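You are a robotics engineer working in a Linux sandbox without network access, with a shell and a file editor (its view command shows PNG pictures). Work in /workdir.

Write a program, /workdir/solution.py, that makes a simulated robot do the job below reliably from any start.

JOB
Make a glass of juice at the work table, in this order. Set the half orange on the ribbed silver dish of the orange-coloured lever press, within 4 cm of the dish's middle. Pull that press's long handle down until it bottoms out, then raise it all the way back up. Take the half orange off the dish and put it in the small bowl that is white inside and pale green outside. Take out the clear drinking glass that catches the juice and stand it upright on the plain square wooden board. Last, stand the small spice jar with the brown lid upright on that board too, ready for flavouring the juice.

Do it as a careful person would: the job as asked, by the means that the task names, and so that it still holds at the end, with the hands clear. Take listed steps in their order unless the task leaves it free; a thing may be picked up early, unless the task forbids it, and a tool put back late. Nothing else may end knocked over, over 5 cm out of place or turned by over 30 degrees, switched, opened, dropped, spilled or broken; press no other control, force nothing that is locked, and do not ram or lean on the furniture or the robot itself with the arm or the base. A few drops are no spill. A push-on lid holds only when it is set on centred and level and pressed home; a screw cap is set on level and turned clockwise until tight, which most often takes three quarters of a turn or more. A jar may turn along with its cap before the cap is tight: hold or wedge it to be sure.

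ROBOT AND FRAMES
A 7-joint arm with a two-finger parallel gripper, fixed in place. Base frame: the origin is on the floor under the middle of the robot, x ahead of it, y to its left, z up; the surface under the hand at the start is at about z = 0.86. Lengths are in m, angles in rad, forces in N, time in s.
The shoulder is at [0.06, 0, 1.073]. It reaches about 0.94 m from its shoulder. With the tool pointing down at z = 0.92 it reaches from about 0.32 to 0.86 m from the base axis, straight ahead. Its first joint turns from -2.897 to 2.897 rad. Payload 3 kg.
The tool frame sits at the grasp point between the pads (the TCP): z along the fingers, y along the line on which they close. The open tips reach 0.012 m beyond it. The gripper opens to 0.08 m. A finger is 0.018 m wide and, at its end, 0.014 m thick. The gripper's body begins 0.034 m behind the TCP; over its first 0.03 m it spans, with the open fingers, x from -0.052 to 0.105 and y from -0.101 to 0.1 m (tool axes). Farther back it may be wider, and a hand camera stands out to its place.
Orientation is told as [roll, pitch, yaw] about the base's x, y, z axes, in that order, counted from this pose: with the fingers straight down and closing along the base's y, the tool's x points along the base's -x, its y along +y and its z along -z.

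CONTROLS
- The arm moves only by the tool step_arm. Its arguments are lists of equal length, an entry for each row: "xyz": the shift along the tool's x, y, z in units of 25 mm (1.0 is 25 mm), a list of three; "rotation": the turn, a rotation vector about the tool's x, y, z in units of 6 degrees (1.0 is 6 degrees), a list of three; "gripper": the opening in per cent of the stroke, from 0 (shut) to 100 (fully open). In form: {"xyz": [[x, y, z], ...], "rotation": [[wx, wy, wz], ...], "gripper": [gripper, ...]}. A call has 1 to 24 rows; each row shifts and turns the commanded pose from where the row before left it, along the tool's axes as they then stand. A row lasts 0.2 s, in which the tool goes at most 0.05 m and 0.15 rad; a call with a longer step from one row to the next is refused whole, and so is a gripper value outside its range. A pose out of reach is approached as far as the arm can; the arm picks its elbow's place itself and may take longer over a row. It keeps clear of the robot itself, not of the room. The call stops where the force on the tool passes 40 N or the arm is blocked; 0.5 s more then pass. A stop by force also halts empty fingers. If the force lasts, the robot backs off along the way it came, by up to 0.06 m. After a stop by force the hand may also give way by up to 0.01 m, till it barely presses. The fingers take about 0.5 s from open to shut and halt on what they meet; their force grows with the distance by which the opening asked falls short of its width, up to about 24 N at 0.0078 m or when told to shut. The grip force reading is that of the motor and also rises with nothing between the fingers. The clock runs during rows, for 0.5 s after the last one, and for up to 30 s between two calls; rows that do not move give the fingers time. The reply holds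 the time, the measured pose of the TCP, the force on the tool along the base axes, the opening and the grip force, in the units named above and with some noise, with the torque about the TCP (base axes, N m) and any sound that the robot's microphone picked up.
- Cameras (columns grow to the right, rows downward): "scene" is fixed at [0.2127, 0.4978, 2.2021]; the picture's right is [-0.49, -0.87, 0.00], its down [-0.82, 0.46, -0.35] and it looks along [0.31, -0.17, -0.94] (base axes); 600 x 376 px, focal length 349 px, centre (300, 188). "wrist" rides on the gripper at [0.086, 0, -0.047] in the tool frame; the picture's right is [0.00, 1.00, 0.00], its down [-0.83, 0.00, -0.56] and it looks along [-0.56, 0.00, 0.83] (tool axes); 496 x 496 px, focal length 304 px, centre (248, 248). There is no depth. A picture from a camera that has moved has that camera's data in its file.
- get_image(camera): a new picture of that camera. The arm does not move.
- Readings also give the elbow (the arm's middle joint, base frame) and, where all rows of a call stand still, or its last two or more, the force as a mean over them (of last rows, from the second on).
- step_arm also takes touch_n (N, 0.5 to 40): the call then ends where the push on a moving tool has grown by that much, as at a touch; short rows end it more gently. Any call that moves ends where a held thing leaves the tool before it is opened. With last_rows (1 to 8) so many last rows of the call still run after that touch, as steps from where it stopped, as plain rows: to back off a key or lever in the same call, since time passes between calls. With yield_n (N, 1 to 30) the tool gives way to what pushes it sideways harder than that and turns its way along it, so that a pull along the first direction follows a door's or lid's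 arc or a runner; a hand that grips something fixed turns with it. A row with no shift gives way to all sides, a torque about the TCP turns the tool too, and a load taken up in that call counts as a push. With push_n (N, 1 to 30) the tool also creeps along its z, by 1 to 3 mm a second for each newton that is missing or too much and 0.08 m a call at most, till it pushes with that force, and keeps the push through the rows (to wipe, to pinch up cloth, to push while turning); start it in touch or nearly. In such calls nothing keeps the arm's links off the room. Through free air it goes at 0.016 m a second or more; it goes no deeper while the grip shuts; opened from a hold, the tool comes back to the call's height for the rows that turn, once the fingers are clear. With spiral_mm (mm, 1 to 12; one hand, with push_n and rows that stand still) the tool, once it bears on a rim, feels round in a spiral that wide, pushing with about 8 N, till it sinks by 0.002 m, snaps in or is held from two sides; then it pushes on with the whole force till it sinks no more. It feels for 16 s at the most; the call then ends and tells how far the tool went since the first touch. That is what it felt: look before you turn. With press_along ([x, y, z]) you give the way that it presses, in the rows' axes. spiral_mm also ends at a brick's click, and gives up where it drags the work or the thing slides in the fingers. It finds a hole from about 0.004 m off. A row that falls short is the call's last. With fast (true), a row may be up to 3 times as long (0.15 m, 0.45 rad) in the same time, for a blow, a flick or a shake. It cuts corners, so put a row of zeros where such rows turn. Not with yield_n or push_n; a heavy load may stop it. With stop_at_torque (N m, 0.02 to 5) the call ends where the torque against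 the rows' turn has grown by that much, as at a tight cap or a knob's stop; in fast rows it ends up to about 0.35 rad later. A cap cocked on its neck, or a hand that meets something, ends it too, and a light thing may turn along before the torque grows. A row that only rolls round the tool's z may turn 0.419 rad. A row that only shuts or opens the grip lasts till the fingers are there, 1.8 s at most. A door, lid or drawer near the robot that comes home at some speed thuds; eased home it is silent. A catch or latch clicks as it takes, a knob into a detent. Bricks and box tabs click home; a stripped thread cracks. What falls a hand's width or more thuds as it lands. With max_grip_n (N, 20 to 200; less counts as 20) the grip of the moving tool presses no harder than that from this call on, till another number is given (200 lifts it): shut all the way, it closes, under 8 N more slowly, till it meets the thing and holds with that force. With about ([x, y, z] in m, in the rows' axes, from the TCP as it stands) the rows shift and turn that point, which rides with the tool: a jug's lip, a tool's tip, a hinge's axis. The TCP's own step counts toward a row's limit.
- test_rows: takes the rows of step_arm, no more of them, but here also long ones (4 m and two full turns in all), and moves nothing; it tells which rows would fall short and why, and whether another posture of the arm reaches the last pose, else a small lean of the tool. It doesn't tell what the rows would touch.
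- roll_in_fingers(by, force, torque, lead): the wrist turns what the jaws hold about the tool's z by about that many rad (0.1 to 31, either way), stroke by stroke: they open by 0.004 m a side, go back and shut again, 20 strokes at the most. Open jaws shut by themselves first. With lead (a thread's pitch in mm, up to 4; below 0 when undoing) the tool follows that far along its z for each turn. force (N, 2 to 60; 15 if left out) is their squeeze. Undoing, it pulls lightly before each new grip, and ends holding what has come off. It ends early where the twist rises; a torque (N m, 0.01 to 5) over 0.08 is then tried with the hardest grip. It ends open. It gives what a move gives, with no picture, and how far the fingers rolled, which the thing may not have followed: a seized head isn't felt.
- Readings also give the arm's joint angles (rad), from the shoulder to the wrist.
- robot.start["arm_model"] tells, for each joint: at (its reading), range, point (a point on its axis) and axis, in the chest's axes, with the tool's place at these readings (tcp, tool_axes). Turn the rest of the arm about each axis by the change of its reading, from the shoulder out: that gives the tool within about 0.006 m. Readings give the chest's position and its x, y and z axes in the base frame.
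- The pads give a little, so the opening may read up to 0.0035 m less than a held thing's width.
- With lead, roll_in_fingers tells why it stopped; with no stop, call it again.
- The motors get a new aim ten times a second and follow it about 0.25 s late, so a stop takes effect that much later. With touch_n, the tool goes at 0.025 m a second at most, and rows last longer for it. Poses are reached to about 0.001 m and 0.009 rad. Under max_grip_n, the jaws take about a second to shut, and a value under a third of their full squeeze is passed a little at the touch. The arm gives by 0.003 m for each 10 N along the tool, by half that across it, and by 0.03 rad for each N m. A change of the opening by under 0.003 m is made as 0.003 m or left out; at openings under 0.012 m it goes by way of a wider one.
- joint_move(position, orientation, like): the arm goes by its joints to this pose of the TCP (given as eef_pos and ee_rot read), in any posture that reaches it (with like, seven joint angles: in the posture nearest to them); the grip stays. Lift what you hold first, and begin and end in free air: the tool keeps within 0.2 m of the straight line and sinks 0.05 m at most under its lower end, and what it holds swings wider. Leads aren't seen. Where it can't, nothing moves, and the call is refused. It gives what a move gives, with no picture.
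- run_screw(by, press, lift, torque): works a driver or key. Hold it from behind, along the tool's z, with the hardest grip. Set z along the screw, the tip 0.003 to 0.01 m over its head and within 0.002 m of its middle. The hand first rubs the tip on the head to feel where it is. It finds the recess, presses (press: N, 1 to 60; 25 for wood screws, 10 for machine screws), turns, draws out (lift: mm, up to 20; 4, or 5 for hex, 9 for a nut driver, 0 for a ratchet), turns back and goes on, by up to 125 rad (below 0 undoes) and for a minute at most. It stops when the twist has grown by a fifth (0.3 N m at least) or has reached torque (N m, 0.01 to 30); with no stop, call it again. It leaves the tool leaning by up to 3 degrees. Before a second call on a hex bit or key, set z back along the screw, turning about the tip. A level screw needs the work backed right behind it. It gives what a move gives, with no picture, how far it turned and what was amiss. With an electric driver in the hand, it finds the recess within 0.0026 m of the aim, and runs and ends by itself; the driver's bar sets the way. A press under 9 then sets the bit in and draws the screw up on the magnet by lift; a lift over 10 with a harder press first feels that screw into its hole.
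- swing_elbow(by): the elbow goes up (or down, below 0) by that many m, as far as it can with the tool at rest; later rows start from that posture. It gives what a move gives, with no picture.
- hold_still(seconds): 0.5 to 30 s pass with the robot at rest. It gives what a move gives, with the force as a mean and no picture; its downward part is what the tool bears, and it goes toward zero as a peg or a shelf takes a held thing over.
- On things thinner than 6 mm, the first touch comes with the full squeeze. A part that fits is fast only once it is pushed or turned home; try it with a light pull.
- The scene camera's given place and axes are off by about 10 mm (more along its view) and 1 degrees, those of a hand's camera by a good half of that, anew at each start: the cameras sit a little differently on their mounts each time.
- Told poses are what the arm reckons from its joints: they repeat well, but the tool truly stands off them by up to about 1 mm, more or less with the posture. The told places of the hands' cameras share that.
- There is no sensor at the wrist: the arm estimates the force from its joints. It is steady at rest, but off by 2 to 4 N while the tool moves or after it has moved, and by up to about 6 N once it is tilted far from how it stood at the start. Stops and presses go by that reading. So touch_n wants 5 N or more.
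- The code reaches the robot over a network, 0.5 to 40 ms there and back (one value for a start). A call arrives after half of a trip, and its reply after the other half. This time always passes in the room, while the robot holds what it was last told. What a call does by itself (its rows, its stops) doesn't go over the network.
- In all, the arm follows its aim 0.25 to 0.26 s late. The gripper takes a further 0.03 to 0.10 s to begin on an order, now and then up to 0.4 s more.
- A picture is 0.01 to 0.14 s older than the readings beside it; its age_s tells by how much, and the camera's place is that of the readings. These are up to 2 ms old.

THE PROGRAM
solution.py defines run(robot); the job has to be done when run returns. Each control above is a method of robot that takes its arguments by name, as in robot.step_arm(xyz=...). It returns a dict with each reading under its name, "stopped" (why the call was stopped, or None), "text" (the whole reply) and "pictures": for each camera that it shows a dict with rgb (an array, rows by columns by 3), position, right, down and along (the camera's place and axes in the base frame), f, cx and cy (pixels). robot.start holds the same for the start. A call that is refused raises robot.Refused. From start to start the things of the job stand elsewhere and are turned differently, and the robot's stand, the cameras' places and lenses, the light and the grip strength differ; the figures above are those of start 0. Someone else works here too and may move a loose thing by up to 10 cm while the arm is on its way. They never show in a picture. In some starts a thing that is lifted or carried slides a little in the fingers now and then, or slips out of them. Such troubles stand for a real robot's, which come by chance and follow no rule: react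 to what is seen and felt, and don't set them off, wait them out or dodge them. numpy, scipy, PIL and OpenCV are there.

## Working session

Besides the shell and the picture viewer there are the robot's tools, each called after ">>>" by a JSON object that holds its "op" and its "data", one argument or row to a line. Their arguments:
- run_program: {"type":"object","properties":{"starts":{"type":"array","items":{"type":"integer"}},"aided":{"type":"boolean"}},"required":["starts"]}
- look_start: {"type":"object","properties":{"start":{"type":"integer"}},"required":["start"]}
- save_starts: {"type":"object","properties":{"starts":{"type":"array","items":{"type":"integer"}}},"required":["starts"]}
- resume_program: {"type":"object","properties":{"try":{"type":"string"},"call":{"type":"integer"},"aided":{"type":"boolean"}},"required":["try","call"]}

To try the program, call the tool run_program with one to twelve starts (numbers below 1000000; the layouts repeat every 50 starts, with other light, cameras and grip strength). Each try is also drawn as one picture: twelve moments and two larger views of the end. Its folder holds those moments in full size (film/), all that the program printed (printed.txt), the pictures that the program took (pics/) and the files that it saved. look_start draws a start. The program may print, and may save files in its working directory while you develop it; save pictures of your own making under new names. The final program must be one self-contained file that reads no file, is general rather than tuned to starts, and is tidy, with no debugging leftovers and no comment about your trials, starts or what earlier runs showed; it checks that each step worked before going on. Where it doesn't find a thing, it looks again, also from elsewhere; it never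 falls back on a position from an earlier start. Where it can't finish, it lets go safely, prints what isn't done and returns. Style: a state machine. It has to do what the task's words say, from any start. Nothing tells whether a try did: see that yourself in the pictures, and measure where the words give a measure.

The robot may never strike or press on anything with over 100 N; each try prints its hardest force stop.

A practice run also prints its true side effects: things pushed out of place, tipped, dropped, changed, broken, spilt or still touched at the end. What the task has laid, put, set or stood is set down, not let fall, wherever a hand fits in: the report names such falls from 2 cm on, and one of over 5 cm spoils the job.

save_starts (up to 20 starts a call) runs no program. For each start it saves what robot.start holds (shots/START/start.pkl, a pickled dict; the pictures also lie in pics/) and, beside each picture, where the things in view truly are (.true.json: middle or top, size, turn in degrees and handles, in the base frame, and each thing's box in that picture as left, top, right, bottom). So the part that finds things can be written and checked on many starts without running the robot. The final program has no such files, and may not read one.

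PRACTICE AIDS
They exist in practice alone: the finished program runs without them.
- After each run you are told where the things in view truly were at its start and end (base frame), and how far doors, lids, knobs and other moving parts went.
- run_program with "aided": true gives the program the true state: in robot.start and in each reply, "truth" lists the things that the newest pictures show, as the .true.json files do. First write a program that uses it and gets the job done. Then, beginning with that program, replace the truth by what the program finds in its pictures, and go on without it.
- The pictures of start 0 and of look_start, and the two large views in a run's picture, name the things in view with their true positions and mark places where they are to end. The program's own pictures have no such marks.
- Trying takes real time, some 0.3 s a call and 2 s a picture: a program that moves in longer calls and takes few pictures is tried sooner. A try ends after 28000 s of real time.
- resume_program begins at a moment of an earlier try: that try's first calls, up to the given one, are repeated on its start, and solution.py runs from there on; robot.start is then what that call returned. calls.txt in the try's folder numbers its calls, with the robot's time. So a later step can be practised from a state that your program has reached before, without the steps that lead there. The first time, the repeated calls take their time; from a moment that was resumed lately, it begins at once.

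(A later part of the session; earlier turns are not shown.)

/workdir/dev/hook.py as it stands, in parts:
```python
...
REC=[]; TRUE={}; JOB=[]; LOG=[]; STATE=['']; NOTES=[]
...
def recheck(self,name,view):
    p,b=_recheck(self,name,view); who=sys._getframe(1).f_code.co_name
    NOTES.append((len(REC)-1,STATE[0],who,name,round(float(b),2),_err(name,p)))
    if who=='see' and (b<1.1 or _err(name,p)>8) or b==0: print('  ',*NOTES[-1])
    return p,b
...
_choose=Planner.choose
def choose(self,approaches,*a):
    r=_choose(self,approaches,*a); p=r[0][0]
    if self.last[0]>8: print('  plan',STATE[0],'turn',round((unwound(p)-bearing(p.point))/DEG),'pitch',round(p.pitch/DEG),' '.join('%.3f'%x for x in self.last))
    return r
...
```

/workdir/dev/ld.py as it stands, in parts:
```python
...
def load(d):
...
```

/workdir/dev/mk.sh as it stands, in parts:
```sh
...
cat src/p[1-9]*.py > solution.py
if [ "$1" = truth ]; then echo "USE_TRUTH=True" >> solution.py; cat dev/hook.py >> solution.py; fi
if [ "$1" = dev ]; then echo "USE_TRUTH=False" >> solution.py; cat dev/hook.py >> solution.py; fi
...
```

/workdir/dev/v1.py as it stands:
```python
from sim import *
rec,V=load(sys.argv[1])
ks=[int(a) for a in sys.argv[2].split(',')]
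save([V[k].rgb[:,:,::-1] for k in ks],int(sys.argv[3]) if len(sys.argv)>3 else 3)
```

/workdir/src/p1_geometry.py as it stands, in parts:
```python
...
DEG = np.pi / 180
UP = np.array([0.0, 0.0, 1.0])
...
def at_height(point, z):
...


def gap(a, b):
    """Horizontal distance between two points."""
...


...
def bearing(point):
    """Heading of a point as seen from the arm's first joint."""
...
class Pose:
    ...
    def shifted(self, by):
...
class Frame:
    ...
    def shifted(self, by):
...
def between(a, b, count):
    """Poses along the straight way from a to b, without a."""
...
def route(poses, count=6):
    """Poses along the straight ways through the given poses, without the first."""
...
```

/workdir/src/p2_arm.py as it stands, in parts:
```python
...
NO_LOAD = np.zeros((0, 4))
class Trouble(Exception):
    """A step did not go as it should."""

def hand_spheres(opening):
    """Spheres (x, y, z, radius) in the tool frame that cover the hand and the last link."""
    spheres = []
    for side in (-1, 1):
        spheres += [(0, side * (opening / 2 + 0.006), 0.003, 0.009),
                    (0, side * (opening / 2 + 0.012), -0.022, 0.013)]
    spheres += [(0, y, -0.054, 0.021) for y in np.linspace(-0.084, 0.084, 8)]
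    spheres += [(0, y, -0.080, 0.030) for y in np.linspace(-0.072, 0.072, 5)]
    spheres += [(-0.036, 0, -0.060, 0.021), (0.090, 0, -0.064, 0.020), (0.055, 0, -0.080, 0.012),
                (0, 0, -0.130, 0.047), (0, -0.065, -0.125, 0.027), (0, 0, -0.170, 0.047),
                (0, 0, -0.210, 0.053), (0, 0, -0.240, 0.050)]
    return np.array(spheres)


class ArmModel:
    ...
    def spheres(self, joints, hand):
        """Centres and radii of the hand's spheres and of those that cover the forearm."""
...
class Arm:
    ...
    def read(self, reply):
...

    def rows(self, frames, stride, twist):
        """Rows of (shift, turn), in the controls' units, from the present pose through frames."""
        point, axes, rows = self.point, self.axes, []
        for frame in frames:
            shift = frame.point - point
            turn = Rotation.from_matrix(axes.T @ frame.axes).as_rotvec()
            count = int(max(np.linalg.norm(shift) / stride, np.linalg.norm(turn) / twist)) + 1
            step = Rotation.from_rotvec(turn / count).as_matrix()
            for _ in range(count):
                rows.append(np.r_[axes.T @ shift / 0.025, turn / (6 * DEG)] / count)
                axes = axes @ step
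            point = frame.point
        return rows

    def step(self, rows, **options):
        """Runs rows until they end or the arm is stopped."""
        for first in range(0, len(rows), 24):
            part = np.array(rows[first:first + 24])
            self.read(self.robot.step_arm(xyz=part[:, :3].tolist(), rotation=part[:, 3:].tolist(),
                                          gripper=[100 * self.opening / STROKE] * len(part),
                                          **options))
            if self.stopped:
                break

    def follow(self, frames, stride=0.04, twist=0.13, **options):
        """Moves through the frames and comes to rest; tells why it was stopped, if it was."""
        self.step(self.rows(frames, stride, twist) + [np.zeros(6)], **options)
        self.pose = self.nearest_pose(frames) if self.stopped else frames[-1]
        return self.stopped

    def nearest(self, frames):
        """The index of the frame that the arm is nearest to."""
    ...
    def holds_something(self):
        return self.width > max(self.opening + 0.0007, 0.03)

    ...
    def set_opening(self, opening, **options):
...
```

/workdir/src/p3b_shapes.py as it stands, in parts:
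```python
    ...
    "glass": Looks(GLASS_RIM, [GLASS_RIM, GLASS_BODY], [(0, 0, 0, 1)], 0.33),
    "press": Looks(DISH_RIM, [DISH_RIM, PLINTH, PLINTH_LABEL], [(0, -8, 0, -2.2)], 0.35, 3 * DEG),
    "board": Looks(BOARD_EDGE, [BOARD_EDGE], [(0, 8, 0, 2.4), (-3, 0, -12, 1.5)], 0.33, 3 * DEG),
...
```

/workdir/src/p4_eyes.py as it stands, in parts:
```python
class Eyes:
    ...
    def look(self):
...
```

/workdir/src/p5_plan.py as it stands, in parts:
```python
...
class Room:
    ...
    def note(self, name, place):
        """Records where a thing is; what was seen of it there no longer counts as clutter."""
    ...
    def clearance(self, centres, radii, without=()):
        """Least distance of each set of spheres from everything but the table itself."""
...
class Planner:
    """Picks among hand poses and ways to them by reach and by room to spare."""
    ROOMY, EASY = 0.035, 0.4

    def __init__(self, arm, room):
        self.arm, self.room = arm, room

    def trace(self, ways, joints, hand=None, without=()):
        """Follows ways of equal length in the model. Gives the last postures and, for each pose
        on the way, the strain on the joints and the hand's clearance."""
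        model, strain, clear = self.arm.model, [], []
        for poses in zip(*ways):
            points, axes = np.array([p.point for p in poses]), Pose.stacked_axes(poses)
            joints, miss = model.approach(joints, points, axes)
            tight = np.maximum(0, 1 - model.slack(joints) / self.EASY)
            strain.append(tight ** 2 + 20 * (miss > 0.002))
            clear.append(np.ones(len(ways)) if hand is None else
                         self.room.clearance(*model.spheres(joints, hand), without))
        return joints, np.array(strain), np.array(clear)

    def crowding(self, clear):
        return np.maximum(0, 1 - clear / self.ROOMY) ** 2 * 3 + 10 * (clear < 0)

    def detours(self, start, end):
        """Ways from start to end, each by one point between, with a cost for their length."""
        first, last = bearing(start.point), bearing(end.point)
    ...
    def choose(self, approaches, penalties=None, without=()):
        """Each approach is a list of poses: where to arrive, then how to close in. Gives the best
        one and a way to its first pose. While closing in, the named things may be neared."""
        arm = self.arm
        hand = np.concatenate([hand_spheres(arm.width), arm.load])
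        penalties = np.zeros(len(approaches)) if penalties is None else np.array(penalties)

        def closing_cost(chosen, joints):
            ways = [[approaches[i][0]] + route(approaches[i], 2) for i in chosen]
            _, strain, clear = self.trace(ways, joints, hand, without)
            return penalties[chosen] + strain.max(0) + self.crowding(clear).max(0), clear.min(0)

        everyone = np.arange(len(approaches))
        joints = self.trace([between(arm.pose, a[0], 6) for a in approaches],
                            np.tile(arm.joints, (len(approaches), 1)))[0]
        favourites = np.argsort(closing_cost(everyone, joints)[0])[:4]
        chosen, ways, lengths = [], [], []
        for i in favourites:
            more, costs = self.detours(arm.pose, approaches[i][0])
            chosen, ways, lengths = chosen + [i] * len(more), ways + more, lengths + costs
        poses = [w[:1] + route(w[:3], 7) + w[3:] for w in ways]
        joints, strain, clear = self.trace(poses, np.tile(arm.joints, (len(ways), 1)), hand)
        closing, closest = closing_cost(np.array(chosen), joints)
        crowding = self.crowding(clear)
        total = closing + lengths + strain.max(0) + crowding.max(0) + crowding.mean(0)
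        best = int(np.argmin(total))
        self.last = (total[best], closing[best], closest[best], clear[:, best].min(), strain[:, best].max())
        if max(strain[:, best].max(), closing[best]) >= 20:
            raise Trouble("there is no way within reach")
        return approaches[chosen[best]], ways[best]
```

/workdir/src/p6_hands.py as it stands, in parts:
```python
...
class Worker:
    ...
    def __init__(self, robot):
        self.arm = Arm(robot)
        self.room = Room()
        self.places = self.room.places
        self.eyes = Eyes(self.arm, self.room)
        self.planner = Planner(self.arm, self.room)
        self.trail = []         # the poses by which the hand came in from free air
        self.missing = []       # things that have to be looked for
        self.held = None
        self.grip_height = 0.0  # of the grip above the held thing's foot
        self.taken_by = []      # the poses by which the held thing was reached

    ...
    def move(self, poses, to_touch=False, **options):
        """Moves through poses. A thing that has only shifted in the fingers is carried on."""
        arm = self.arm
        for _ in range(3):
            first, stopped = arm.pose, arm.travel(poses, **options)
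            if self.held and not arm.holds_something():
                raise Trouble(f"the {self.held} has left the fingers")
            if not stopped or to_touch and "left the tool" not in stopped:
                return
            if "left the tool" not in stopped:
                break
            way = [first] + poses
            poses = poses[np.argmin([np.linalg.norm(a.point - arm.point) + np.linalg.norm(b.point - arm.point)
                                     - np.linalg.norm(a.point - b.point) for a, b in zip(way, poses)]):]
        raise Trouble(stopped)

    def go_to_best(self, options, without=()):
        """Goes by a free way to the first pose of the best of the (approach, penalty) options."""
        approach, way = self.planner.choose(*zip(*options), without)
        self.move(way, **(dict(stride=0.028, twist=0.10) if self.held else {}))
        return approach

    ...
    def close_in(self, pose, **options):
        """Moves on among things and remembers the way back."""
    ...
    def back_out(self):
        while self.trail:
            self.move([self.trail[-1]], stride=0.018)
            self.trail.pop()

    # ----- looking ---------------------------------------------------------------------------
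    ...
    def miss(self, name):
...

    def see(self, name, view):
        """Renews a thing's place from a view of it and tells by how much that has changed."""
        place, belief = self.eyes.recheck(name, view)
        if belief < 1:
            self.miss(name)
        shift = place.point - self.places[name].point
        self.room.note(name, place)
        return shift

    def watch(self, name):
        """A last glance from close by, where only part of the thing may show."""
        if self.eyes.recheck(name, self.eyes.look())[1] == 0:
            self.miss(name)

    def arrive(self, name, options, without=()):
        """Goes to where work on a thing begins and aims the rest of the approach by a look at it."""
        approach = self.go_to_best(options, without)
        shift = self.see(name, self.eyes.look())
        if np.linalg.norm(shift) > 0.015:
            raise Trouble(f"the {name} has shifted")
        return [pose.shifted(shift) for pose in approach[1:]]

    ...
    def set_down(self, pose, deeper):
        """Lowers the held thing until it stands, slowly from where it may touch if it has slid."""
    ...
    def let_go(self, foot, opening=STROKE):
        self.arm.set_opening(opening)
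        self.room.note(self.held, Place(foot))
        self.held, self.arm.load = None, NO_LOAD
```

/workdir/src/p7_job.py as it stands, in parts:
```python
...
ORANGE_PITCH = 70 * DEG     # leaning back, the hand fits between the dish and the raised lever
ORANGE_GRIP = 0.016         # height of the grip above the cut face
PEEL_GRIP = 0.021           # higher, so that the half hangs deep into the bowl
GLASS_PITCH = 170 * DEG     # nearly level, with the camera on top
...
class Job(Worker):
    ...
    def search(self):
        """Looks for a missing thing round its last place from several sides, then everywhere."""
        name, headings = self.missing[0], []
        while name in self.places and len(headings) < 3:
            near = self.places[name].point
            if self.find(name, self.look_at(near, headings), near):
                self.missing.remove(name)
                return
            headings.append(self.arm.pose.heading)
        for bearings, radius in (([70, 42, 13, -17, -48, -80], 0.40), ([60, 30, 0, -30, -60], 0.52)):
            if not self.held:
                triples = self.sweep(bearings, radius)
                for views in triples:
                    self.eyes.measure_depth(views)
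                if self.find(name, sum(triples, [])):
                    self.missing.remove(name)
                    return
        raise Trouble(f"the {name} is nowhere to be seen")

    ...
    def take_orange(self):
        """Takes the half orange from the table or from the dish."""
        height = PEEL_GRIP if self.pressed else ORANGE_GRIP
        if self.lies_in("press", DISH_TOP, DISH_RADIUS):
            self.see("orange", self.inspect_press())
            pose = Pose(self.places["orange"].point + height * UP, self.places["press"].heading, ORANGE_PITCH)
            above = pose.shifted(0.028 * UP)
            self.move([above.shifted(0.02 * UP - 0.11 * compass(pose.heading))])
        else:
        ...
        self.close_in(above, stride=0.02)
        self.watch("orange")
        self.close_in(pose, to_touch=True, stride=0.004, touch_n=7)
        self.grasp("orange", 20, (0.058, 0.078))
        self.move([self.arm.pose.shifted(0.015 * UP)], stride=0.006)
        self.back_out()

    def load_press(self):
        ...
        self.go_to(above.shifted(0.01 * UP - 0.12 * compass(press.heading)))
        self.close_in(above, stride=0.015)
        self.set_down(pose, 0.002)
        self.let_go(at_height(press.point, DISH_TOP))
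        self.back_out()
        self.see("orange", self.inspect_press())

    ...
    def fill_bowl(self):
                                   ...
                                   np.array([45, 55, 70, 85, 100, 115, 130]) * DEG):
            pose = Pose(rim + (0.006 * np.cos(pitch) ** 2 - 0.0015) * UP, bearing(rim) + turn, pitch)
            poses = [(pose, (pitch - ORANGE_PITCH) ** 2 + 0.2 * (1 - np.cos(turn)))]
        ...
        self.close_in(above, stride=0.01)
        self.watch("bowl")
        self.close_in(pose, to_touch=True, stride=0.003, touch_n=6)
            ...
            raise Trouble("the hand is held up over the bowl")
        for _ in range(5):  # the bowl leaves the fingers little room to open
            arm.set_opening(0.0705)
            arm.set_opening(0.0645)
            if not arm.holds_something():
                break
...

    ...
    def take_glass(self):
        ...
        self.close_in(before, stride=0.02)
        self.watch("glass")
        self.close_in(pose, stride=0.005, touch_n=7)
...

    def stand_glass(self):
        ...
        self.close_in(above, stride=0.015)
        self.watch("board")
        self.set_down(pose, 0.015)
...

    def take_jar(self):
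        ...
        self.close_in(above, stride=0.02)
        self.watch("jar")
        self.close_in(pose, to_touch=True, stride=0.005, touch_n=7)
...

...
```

```bash
cd /workdir/dev; cat > l1.py <<'E'
import pickle,sys,numpy as np
L,N,*_=pickle.load(open(f'/workdir/runs/{sys.argv[1]}/log.pkl','rb'))
a,b=float(sys.argv[2]),float(sys.argv[3])
for l in L:
    if a<=l[0]<=b: print('%.1f %-11s'%l[:2],l[2].round(4),l[3],'w',l[4],'g',l[5],(l[6] or '')[:40])
E
python l1.py 027_start28 152 164; python l1.py 027_start28 58 82; python - <<'E'
import pickle
for d in ('027_start7','027_start28'):
    L,N,*_=pickle.load(open(f'/workdir/runs/{d}/log.pkl','rb'))
    print(' '.join(f'{n[0]}:{n[2][0]}-{n[3]} {n[4]} {n[5]}mm;' for n in N[:19]))
E
python v1.py 027_start28 16,19,20,21,25,27 3
```

```text
153.0 take_orange [ 0.6745 -0.2702  1.0786] [-1.   1.2 -0.9] w 0.08 g 0.1 
155.3 take_orange [ 0.6742 -0.2712  1.05  ] [-0.9  0.5  0.2] w 0.08 g 0.0 
156.8 take_orange [ 0.6742 -0.2711  1.0498] [-1.   0.5  0.2] w 0.0661 g 20.4 
158.2 take_orange [ 0.6746 -0.2713  1.0651] [-1.   0.4 -1.1] w 0.0661 g 19.4 
159.1 take_orange [ 0.6735 -0.2711  1.0781] [-0.3  0.7 -1.1] w 0.0661 g 19.5 
161.2 take_orange [ 0.6014 -0.1889  1.0973] [-1.   1.2  0.2] w 0.0551 g 0.0 stopped in row 8: the held thing left th
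162.1 take_orange [ 0.6008 -0.1889  1.0979] [-0.9  1.3  0.7] w 0.0391 g 0.1 
58.5 take_orange [ 0.3478 -0.1838  0.8914] [-0.8 -1.1  0.4] w 0.0679 g 17.5 
59.6 take_orange [ 0.3465 -0.1833  0.916 ] [-1.3 -0.6 -1.9] w 0.0679 g 17.2 
61.0 take_orange [ 0.3476 -0.1835  0.9561] [-1.7 -1.1 -1.2] w 0.0679 g 16.5 
66.4 load_press  [ 0.5575 -0.1781  1.0824] [-1.2 -0.7 -0.7] w 0.0679 g 16.7 
70.0 load_press  [ 0.5786 -0.185   1.0824] [ 0.2  0.6 -1.5] w 0.0679 g 16.6 
72.3 load_press  [ 0.6631 -0.2696  1.0729] [-1.4  1.2 -0.2] w 0.0664 g 17.1 
73.2 load_press  [ 0.6636 -0.2688  1.065 ] [ 0.   1.7 -0.8] w 0.0664 g 17.3 
77.3 load_press  [ 0.6637 -0.2688  1.0492] [-2.3  0.4 -0.2] w 0.0664 g 17.0 stopped in row 18: the force on the tool
78.6 load_press  [ 0.6637 -0.2688  1.0492] [-2.2  0.3 -0.2] w 0.0795 g 0.0 
79.5 load_press  [ 0.6635 -0.2689  1.0649] [ 0.   1.1 -0.8] w 0.0795 g 0.1 
80.5 load_press  [ 0.6632 -0.2691  1.0727] [-0.2  0.8  1. ] w 0.0795 g 0.0 
14:f-press 1.5 1mm; 14:f-board 1.42 1mm; 14:f-bowl 1.8 1mm; 14:f-orange 1.61 1mm; 14:f-jar 1.53 2mm; 15:s-orange 1.7 1mm; 16:w-orange 1.45 0mm; 17:s-press 1.16 2mm; 17:s-orange 1.28 1mm; 18:s-press 1.16 2mm; 19:s-press 1.17 1mm; 19:s-orange 1.3 1mm; 20:w-orange 1.49 2mm; 21:s-bowl 1.74 2mm; 22:w-bowl 0.69 4mm; 24:s-glass 1.66 3mm; 25:w-glass 1.41 3mm; 26:w-board 0.0 1mm; 29:f-board 1.56 3mm;
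14:f-press 1.47 5mm; 14:f-board 1.41 3mm; 14:f-bowl 1.66 3mm; 14:f-orange 1.36 1mm; 14:f-jar 1.23 2mm; 15:s-orange 1.65 1mm; 16:w-orange 1.47 1mm; 17:s-press 1.14 6mm; 17:s-orange 1.41 6mm; 18:s-press 1.12 6mm; 19:s-press 1.16 5mm; 19:s-orange 1.4 6mm; 20:w-orange 1.58 3mm; 23:f-orange 0.0 -1mm; 26:f-orange 1.48 1mm;Traceback (most recent call last):
  File "/workdir/dev/v1.py", line 4, in <module>
    save([V[k].rgb[:,:,::-1] for k in ks],int(sys.argv[3]) if len(sys.argv)>3 else 3)
          ~^^^
IndexError: list index out of range
```

View /workdir/pics/m.png

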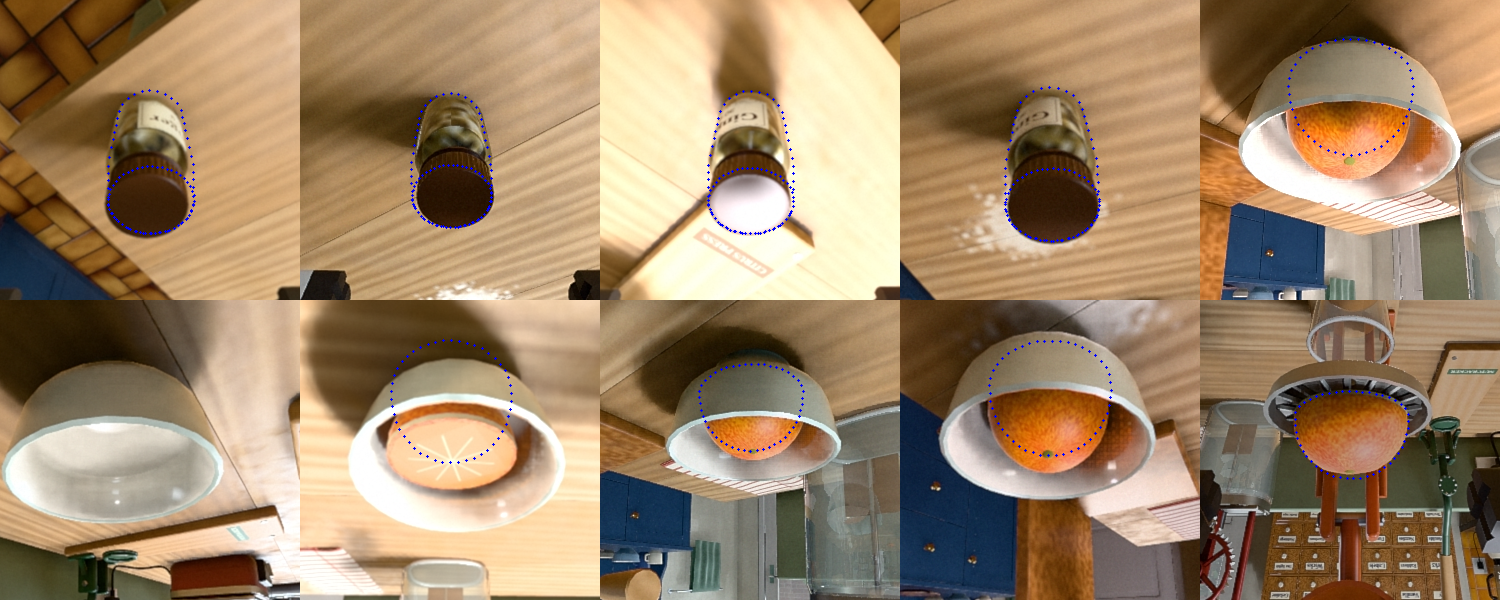

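```bash
cd /workdir/dev; cat > l2.py <<'E'
import pickle,glob,numpy as np
for f in sorted(glob.glob('/workdir/runs/02[3-9]*/log.pkl')):
    L=pickle.load(open(f,'rb'))[0]; o=[]; gz={}
    for a,b in zip(L,L[1:]):
        if a[5]>12 and .06<a[4]<.071 and a[1] in('take_orange','load_press','take_peel','fill_bowl') and b[4]<a[4]-.0006 and a[4]>.064:
            o.append('%s t%.0f dt%.1f d%.0f z%.2f %.1f>%.1f g%.0f'%(b[1][:6],b[0],b[0]-a[0],np.linalg.norm(b[2]-a[2])*1000,b[2][2],a[4]*1000,b[4]*1000,b[5]))
    for n,s1,s2,base in (('glass','take_glass','stand_glass',.876-.872),('jar','take_jar','stand_jar',.86-.872)):
        g=[l for l in L if l[1]==s1 and l[5]>12]; r=[l for l in L if l[1]==s2 and l[5]>12]
        if g and r:
            d=(r[-1][2][2]-g[0][2][2]+base)*1000
            if d>2.5: o.append(f'{n}+{d:.0f}')
    if o: print(f.split('/')[3],' | '.join(o))
E
python l2.py
```

```text
023_start0 glass+11
023_start41 load_p t54 dt3.7 d206 z1.07 68.2>67.4 g12
023_start49 jar+6
024_start20 load_p t57 dt5.5 d202 z1.06 68.3>67.2 g12
024_start30 take_p t140 dt2.0 d111 z1.08 65.5>64.8 g11
024_start36 take_p t136 dt1.2 d20 z1.07 65.3>62.9 g0
024_start41 take_p t130 dt1.2 d21 z1.08 65.5>63.1 g0
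025_start36 load_p t60 dt2.5 d121 z1.07 68.0>67.3 g11 | fill_b t149 dt1.7 d63 z1.20 65.3>63.4 g0
025_start41 take_p t134 dt1.9 d111 z1.08 65.5>61.9 g0
026_start28 load_p t54 dt2.9 d134 z0.99 67.6>52.8 g0
026_start36 load_p t56 dt5.5 d242 z1.07 67.8>66.7 g19
027_start28 load_p t72 dt2.3 d120 z1.07 67.9>66.4 g17 | take_o t161 dt2.1 d111 z1.10 66.1>55.1 g0
027_start7 glass+30
```

```bash
cd /workdir; python - <<'E'
s=open('src/p2_arm.py').read()
i=s.index('    def rows(self'); j=s.index('    def step(self')
s=s[:i]+'''    def rows(self, frames, stride):
        """Rows of (shift, turn), in the controls' units, from the present pose through frames.
        The stride, the way made in one row, is a number or a function of the frame."""
        point, axes, rows = self.point, self.axes, []
        for frame in frames:
            length = stride(frame) if callable(stride) else stride
            shift = frame.point - point
            turn = Rotation.from_matrix(axes.T @ frame.axes).as_rotvec()
            count = int(max(np.linalg.norm(shift) / length,
                            np.linalg.norm(turn) / np.clip(5 * length, 0.02, 0.13)) + 0.95)
            for _ in range(count):
                rows.append(np.r_[axes.T @ shift / 0.025, turn / (6 * DEG)] / count)
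                point, axes = point + shift / count, axes @ Rotation.from_rotvec(turn / count).as_matrix()
        return rows

'''+s[j:]
s=s.replace("def follow(self, frames, stride=0.04, twist=0.13, **options)","def follow(self, frames, stride=0.04, **options)").replace("self.rows(frames, stride, twist)","self.rows(frames, stride)")
s=s.replace("return self.width > max(self.opening + 0.0007, 0.03)","return self.width > max(self.opening + 0.0007, 0.03) and self.grip_force > 2")
open('src/p2_arm.py','w').write(s)

s=open('src/p5_plan.py').read()
s=s.replace('''    ROOMY, EASY = 0.035, 0.4

    def __init__(self, arm, room):
        self.arm, self.room = arm, room
''','''    ROOMY, EASY = 0.035, 0.4
    OVERLAP = 0.006  # that the coarse shapes of hand and things may show without a touch

    def __init__(self, arm, room):
        self.arm, self.room = arm, room
        self.blocked = np.zeros((0, 3))  # where the tool has been stopped on its way

    def hand(self):
        return np.concatenate([hand_spheres(self.arm.width), self.arm.load])

    def stride(self, pose):
        """The less room the hand has, the slower it goes."""
        hand = self.hand()
        room = self.room.clearance(pose.point + hand[:, :3] @ pose.axes.T, hand[:, 3])
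        return np.clip(0.5 * room, 0.009, 0.03 if len(self.arm.load) else 0.04)
''')
s=s.replace('''            clear.append(np.ones(len(ways)) if hand is None else
                         self.room.clearance(*model.spheres(joints, hand), without))
''','''            free = np.linalg.norm(points[:, None] - self.blocked, axis=-1).min(1, initial=1) - 0.03
            clear.append(free if hand is None else
                         np.minimum(free, self.room.clearance(*model.spheres(joints, hand), without)))
''')
s=s.replace("** 2 * 3 + 10 * (clear < 0)","** 2 * 3 + 10 * (clear < 0) + 100 * (clear < -self.OVERLAP)")
s=s.replace("strain.append(tight ** 2 + 20 * (miss > 0.002))","strain.append(tight ** 2 + 100 * (miss > 0.002))")
s=s.replace('''        hand = np.concatenate([hand_spheres(arm.width), arm.load])
        penalties''','''        hand = self.hand()
        penalties''')
s=s.replace('''        poses = [w[:1] + route(w[:3], 7) + w[3:] for w in ways]
''','''        poses = [between(arm.pose, w[0], 2) + route(w[:3], 7) + between(w[2], w[3], 3) for w in ways]
''')
s=s.replace('''        crowding = self.crowding(clear)
''','''        here = self.trace([[arm.pose]], arm.joints[None], hand)[2].min()
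        crowding = self.crowding(np.where(clear < here - 0.001, clear, np.maximum(clear, 0)))
''')
s=s.replace('''        if max(strain[:, best].max(), closing[best]) >= 20:
            raise Trouble("there is no way within reach")
        return approaches[chosen[best]], ways[best]''','''        if total[best] >= 100:
            raise Trouble("there is no free way within reach")
        return approaches[chosen[best]], poses[best]''')
open('src/p5_plan.py','w').write(s)

s=open('src/p6_hands.py').read()
s=s.replace('''        self.move(way, **(dict(stride=0.028, twist=0.10) if self.held else {}))
        return approach''','''        try:
            self.move(way, stride=self.planner.stride)
        except Blocked:
            self.planner.blocked = np.r_[self.planner.blocked, [self.arm.point]]
            raise
        return approach''')
s=s.replace('''            if "left the tool" not in stopped:
                break
''','''            if "left the tool" not in stopped:
                raise Blocked(stopped)
''')
s=s.replace('''        while self.trail:
            self.move([self.trail[-1]], stride=0.018)
            self.trail.pop()
''','''        try:
            if self.trail:
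                self.move(self.trail[::-1], stride=0.018)
            self.trail = []
        except Trouble:
            self.trail = self.trail[:self.arm.nearest(self.trail) + 1]
            raise
''')
i=s.index('    def see(self'); j=s.index('    def arrive(')
s=s[:i]+'''    def see(self, name, view):
        """Renews a thing's place from a view of it and tells by how much that has changed."""
        place, belief = self.eyes.recheck(name, view)
        if belief < 1:
            self.doubt(name)
            return np.zeros(3)
        shift = place.point - self.places[name].point
        self.room.note(name, place)
        return shift

    def watch(self, name, least):
        """A last glance from close by, where only part of the thing may show."""
        if self.eyes.recheck(name, self.eyes.look())[1] < least:
            self.doubt(name)

    def doubt(self, name):
        """One poor view does not outweigh a search that has just borne a thing's place out."""
        if name != self.borne_out:
            self.miss(name)

'''+s[j:]
s=s.replace('''        self.held = None
        self.grip''','''        self.borne_out = None   # the thing that a search has found where it was thought to be
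        self.held = None
        self.grip''')
s=s.replace("        self.held, self.arm.load = None, NO_LOAD","        self.held, self.borne_out, self.arm.load = None, None, NO_LOAD")
open('src/p6_hands.py','w').write(s)

s=open('src/p2_arm.py').read()
s=s.replace('''def hand_spheres''','''class Blocked(Trouble):
    """The arm was stopped on its way."""


def hand_spheres''',1)
open('src/p2_arm.py','w').write(s)

s=open('src/p7_job.py').read()
s=s.replace('''                self.missing.remove(name)
                return
            headings''','''                self.missing.remove(name)
                self.borne_out = name if gap(self.places[name].point, near) < 0.012 else None
                return
            headings''')
s=s.replace('self.watch("orange")','self.watch("orange", 0.8)').replace('self.watch("jar")','self.watch("jar", 0.8)').replace('self.watch("glass")','self.watch("glass", 0.8)').replace('self.watch("bowl")','self.watch("bowl", 0.3)')
s=s.replace('''        self.close_in(above, stride=0.015)
        self.watch("board")
        self.set_down(pose, 0.015)
        self.let_go(at_height(pose.point + 0.006''','''        self.close_in(above, stride=0.015)
        self.set_down(pose, 0.015)
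        self.let_go(at_height(pose.point + 0.006''').replace('self.watch("board")','self.watch("board", 0.3)')
s=s.replace("ORANGE_GRIP = 0.016 ","ORANGE_GRIP = 0.0155").replace("PEEL_GRIP = 0.021 ","PEEL_GRIP = 0.017 ")
s=s.replace("- 0.0015) * UP, bearing(rim)","- 0.003) * UP, bearing(rim)").replace("arm.set_opening(0.0705)\n            arm.set_opening(0.0645)","arm.set_opening(width + 0.0042)\n            arm.set_opening(width - 0.0015)")
s=s.replace("        for _ in range(5):  # the bowl","        width = arm.width\n        for _ in range(5):  # the bowl")
s=s.replace('''        self.move([self.arm.pose.shifted(0.015 * UP)], stride=0.006)
        self.back_out()''','''        self.back_out()''')
open('src/p7_job.py','w').write(s)
s=open('src/p3b_shapes.py').read()
s=s.replace("[(0, -8, 0, -2.2)], 0.35","[(0, -8, 0, -2.2)], 0.3")
open('src/p3b_shapes.py','w').write(s)
s=open('dev/hook.py').read()
s=s.replace("r=_choose(self,approaches,*a); p=r[0][0]","t0=_time.process_time(); r=_choose(self,approaches,*a); p=r[0][0]; NOTES.append((len(REC)-1,STATE[0],'plan','',round(_time.process_time()-t0,1),round(self.last[0])))")
s=s.replace("or b==0: print","or b<0.9 and name not in ('bowl','board') or b<0.4: print")
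open('dev/hook.py','w').write(s)
E
bash dev/mk.sh dev
```

```text
(no output)
```

>>> {"op": "run_program", "data": {
  "starts": [7,30,5,41],
  "aided": true
}}

```text
start 7: the program ran to its end; ended at 273 s after 141 calls; force stops 0; side effects: none; picture: runs/028_start7/film.png
truly, at the start (base frame, m): orange half middle [0.321, 0.231, 0.878], turned -75.0 degrees; citrus press dish top [0.605, 0.28, 1.029], turned -90.0 degrees; citrus press lever middle [0.726, 0.28, 1.212], turned to -0.0 degrees (shut 0.0, open 106.0); muesli bowl middle [0.58, 0.002, 0.89], turned 40.0 degrees; juice glass middle [0.605, 0.28, 0.924], turned 90.0 degrees; fruit board top [0.364, 0.676, 0.871], turned -119.0 degrees; spice jar middle [0.349, -0.153, 0.903], turned -122.0 degrees
truly, at the end (base frame, m): orange half middle [0.578, 0.003, 0.9], turned 98.0 degrees; citrus press dish top [0.604, 0.281, 1.029], turned -90.0 degrees; citrus press lever middle [0.725, 0.28, 1.212], turned to -0.0 degrees (shut 0.0, open 106.0); muesli bowl middle [0.58, 0.003, 0.89], turned 40.0 degrees; juice glass middle [0.384, 0.721, 0.92], turned 136.0 degrees; fruit board top [0.364, 0.676, 0.871], turned -119.0 degrees; spice jar middle [0.324, 0.654, 0.915], turned -87.0 degrees; lid middle [0.324, 0.654, 0.954], turned -87.0 degrees; fruit board middle [0.364, 0.676, 0.866], turned -119.0 degrees; walnut middle [0.578, 0.584, 0.88], turned 90.0 degrees; walnut middle [0.584, 0.544, 0.88], turned 91.0 degrees; walnut middle [0.578, 0.496, 0.881], turned 90.0 degrees; nut tray middle [0.6, 0.54, 0.87], turned 90.0 degrees; walnut middle [0.623, 0.54, 0.881], turned 90.0 degrees; walnut middle [0.631, 0.578, 0.878], turned 80.0 degrees; walnut middle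 [0.614, 0.494, 0.877], turned 98.0 degrees
truly, parts that move: citrus press lever turns from 0 (shut) to 106 (open) degrees: -0 at the start, -0 to 96.4 on the way, -0 at the end; oat flaker crank turns from 0 (shut) to 360 (open) degrees: 0 at the start, 0 to 0 on the way, 0 at the end; churn crank turns from 0 (shut) to 360 (open) degrees: -0 at the start, -0 to -0 on the way, -0 at the end; nutcracker lever turns from 0 (shut) to 106 (open) degrees: -0 at the start, -0 to -0 on the way, -0 at the end; churn paddle turns from 0 (shut) to 360 (open) degrees: -0 at the start, -0 to -0 on the way, -0 at the end
   34 final_check find board 1.04 2

start 30: the program ran to its end; ended at 260 s after 138 calls; force stops 0; side effects: orange half was let fall 2 cm into its place; picture: runs/028_start30/film.png
truly, at the start (base frame, m): orange half middle [0.353, -0.289, 0.878], turned 141.0 degrees; citrus press dish top [0.626, -0.301, 1.029], turned -135.0 degrees; citrus press lever middle [0.712, -0.386, 1.212], turned to -0.0 degrees (shut 0.0, open 106.0); muesli bowl middle [0.515, -0.645, 0.89], turned 150.0 degrees; juice glass middle [0.626, -0.301, 0.924], turned 45.0 degrees; fruit board top [0.676, 0.074, 0.871], turned -10.0 degrees; spice jar middle [0.297, -0.482, 0.903], turned -101.0 degrees
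truly, at the end (base frame, m): orange half middle [0.518, -0.648, 0.9], turned 54.0 degrees; citrus press dish top [0.625, -0.3, 1.029], turned -135.0 degrees; citrus press lever middle [0.711, -0.386, 1.212], turned to -0.0 degrees (shut 0.0, open 106.0); muesli bowl middle [0.516, -0.645, 0.89], turned 155.0 degrees; juice glass middle [0.724, 0.082, 0.92], turned 107.0 degrees; fruit board top [0.676, 0.074, 0.871], turned -10.0 degrees; spice jar middle [0.629, 0.053, 0.915], turned -32.0 degrees; lid middle [0.629, 0.053, 0.954], turned -32.0 degrees; fruit board middle [0.676, 0.074, 0.866], turned -10.0 degrees; walnut middle [0.759, -0.129, 0.881], turned 45.0 degrees; walnut middle [0.798, -0.098, 0.88], turned 46.0 degrees; walnut middle [0.822, -0.066, 0.88], turned 45.0 degrees; walnut middle [0.783, -0.156, 0.877], turned 53.0 degrees; walnut middle [0.822, -0.129, 0.881], turned 45.0 degrees; nut tray middle [0.806, -0.113, 0.87], turned 45.0 degrees; walnut middle [0.855, -0.108, 0.878], turned 35.0 degrees
truly, parts that move: citrus press lever turns from 0 (shut) to 106 (open) degrees: -0 at the start, -0 to 96.3 on the way, -0 at the end; oat flaker crank turns from 0 (shut) to 360 (open) degrees: 0 at the start, 0 to 0 on the way, 0 at the end; churn crank turns from 0 (shut) to 360 (open) degrees: -0 at the start, -0 to -0 on the way, -0 at the end; nutcracker lever turns from 0 (shut) to 106 (open) degrees: -0 at the start, -0 to -0 on the way, -0 at the end; churn paddle turns from 0 (shut) to 360 (open) degrees: -0 at the start, -0 to -0 on the way, -0 at the end
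  plan fill_bowl turn 23 pitch 45 16.530 16.135 -0.004 0.040 0.000
  plan take_jar turn 0 pitch 72 14.708 13.979 -0.003 0.032 0.000
   29 stand_jar see board 1.02 5

start 5: the program ran to its end; ended at 320 s after 164 calls; force stops 0; side effects: none; picture: runs/028_start5/film.png
truly, at the start (base frame, m): orange half middle [0.312, 0.196, 0.878], turned -95.0 degrees; citrus press dish top [0.605, 0.28, 1.029], turned -90.0 degrees; citrus press lever middle [0.726, 0.28, 1.212], turned to -0.0 degrees (shut 0.0, open 106.0); muesli bowl middle [0.758, 0.05, 0.89], turned -89.0 degrees; juice glass middle [0.605, 0.28, 0.924], turned 90.0 degrees; fruit board top [0.354, 0.601, 0.871], turned 178.0 degrees; spice jar middle [0.542, -0.129, 0.903], turned -23.0 degrees
truly, at the end (base frame, m): orange half middle [0.756, 0.047, 0.9], turned 119.0 degrees; citrus press dish top [0.605, 0.281, 1.029], turned -90.0 degrees; citrus press lever middle [0.726, 0.28, 1.212], turned to -0.0 degrees (shut 0.0, open 106.0); muesli bowl middle [0.758, 0.05, 0.89], turned -89.0 degrees; juice glass middle [0.375, 0.648, 0.92], turned 165.0 degrees; fruit board top [0.354, 0.601, 0.871], turned 178.0 degrees; spice jar middle [0.354, 0.552, 0.915], turned -67.0 degrees; lid middle [0.354, 0.552, 0.954], turned -67.0 degrees; fruit board middle [0.354, 0.601, 0.866], turned 178.0 degrees
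truly, parts that move: citrus press lever turns from 0 (shut) to 106 (open) degrees: -0 at the start, -0 to 96.5 on the way, -0 at the end; oat flaker crank turns from 0 (shut) to 360 (open) degrees: 0 at the start, 0 to 0 on the way, 0 at the end; churn crank turns from 0 (shut) to 360 (open) degrees: -0 at the start, -0 to -0 on the way, -0 at the end; nutcracker lever turns from 0 (shut) to 106 (open) degrees: -0 at the start, -0 to -0 on the way, -0 at the end; churn paddle turns from 0 (shut) to 360 (open) degrees: -0 at the start, -0 to -0 on the way, -0 at the end
  stop take_orange 65.7 [0.31  0.197 0.955] [ 0.9  2.  -1.6] 0.0547 stopped in row 7: the held thing left the tool; th
take_orange: the orange has left the fingers
   19 search find orange 1.74 1

start 41: the program ran to its end; ended at 272 s after 150 calls; force stops 0; side effects: none; picture: runs/028_start41/film.png
truly, at the start (base frame, m): orange half middle [0.537, 0.162, 0.878], turned 166.0 degrees; citrus press dish top [0.655, 0.28, 1.029], turned -90.0 degrees; citrus press lever middle [0.776, 0.28, 1.212], turned to -0.0 degrees (shut 0.0, open 106.0); muesli bowl middle [0.832, 0.022, 0.89], turned 52.0 degrees; juice glass middle [0.655, 0.28, 0.924], turned 90.0 degrees; fruit board top [0.408, 0.518, 0.871], turned -71.0 degrees; spice jar middle [0.378, 0.061, 0.903], turned 153.0 degrees
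truly, at the end (base frame, m): orange half middle [0.836, 0.02, 0.9], turned 120.0 degrees; citrus press dish top [0.656, 0.28, 1.029], turned -91.0 degrees; citrus press lever middle [0.777, 0.279, 1.212], turned to -0.0 degrees (shut 0.0, open 106.0); muesli bowl middle [0.832, 0.021, 0.89], turned 51.0 degrees; juice glass middle [0.449, 0.566, 0.92], turned 155.0 degrees; fruit board top [0.408, 0.518, 0.871], turned -71.0 degrees; spice jar middle [0.384, 0.478, 0.915], turned -136.0 degrees; lid middle [0.384, 0.478, 0.954], turned -136.0 degrees; fruit board middle [0.408, 0.518, 0.866], turned -71.0 degrees; walnut middle [0.628, 0.496, 0.881], turned 90.0 degrees; walnut middle [0.634, 0.544, 0.88], turned 91.0 degrees; walnut middle [0.628, 0.584, 0.88], turned 90.0 degrees; walnut middle [0.664, 0.494, 0.877], turned 98.0 degrees; walnut middle [0.673, 0.54, 0.881], turned 90.0 degrees; nut tray middle [0.65, 0.54, 0.87], turned 90.0 degrees; citrus press middle [0.601, 0.281, 0.976], turned -91.0 degrees
truly, parts that move: citrus press lever turns from 0 (shut) to 106 (open) degrees: -0 at the start, -0 to 96.4 on the way, -0 at the end; oat flaker crank turns from 0 (shut) to 360 (open) degrees: 0 at the start, 0 to 0 on the way, 0 at the end; churn crank turns from 0 (shut) to 360 (open) degrees: -0 at the start, -0 to -0 on the way, -0 at the end; nutcracker lever turns from 0 (shut) to 106 (open) degrees: -0 at the start, -0 to -0 on the way, -0 at the end; churn paddle turns from 0 (shut) to 360 (open) degrees: -0 at the start, -0 to -0 on the way, -0 at the end
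   22 fill_bowl watch bowl 0.0 1
fill_bowl: the bowl is not where it was
   25 search find bowl 1.92 3
   27 fill_bowl watch bowl 0.0 1
```

```bash
cd /workdir; ls; wc -l src/*; cat dev/mk.sh; ls runs 2>/dev/null | tail -5; ls -d */ | head -50
```

```text
dev
pics
runs
shots
solution.py
src
start0
  148 src/p1_geometry.py
  170 src/p2_arm.py
  163 src/p3_views.py
  171 src/p3b_shapes.py
   88 src/p4_eyes.py
  165 src/p5_plan.py
  158 src/p6_hands.py
  355 src/p7_job.py
 1418 total
#!/bin/bash
# mk.sh truth|dev|final
cd /workdir
cat src/p[1-9]*.py > solution.py
if [ "$1" = truth ]; then echo "USE_TRUTH=True" >> solution.py; cat dev/hook.py >> solution.py; fi
if [ "$1" = dev ]; then echo "USE_TRUTH=False" >> solution.py; cat dev/hook.py >> solution.py; fi
python -c "import solution"
027_start7
028_start30
028_start41
028_start5
028_start7
dev/
pics/
runs/
shots/
src/
start0/
```

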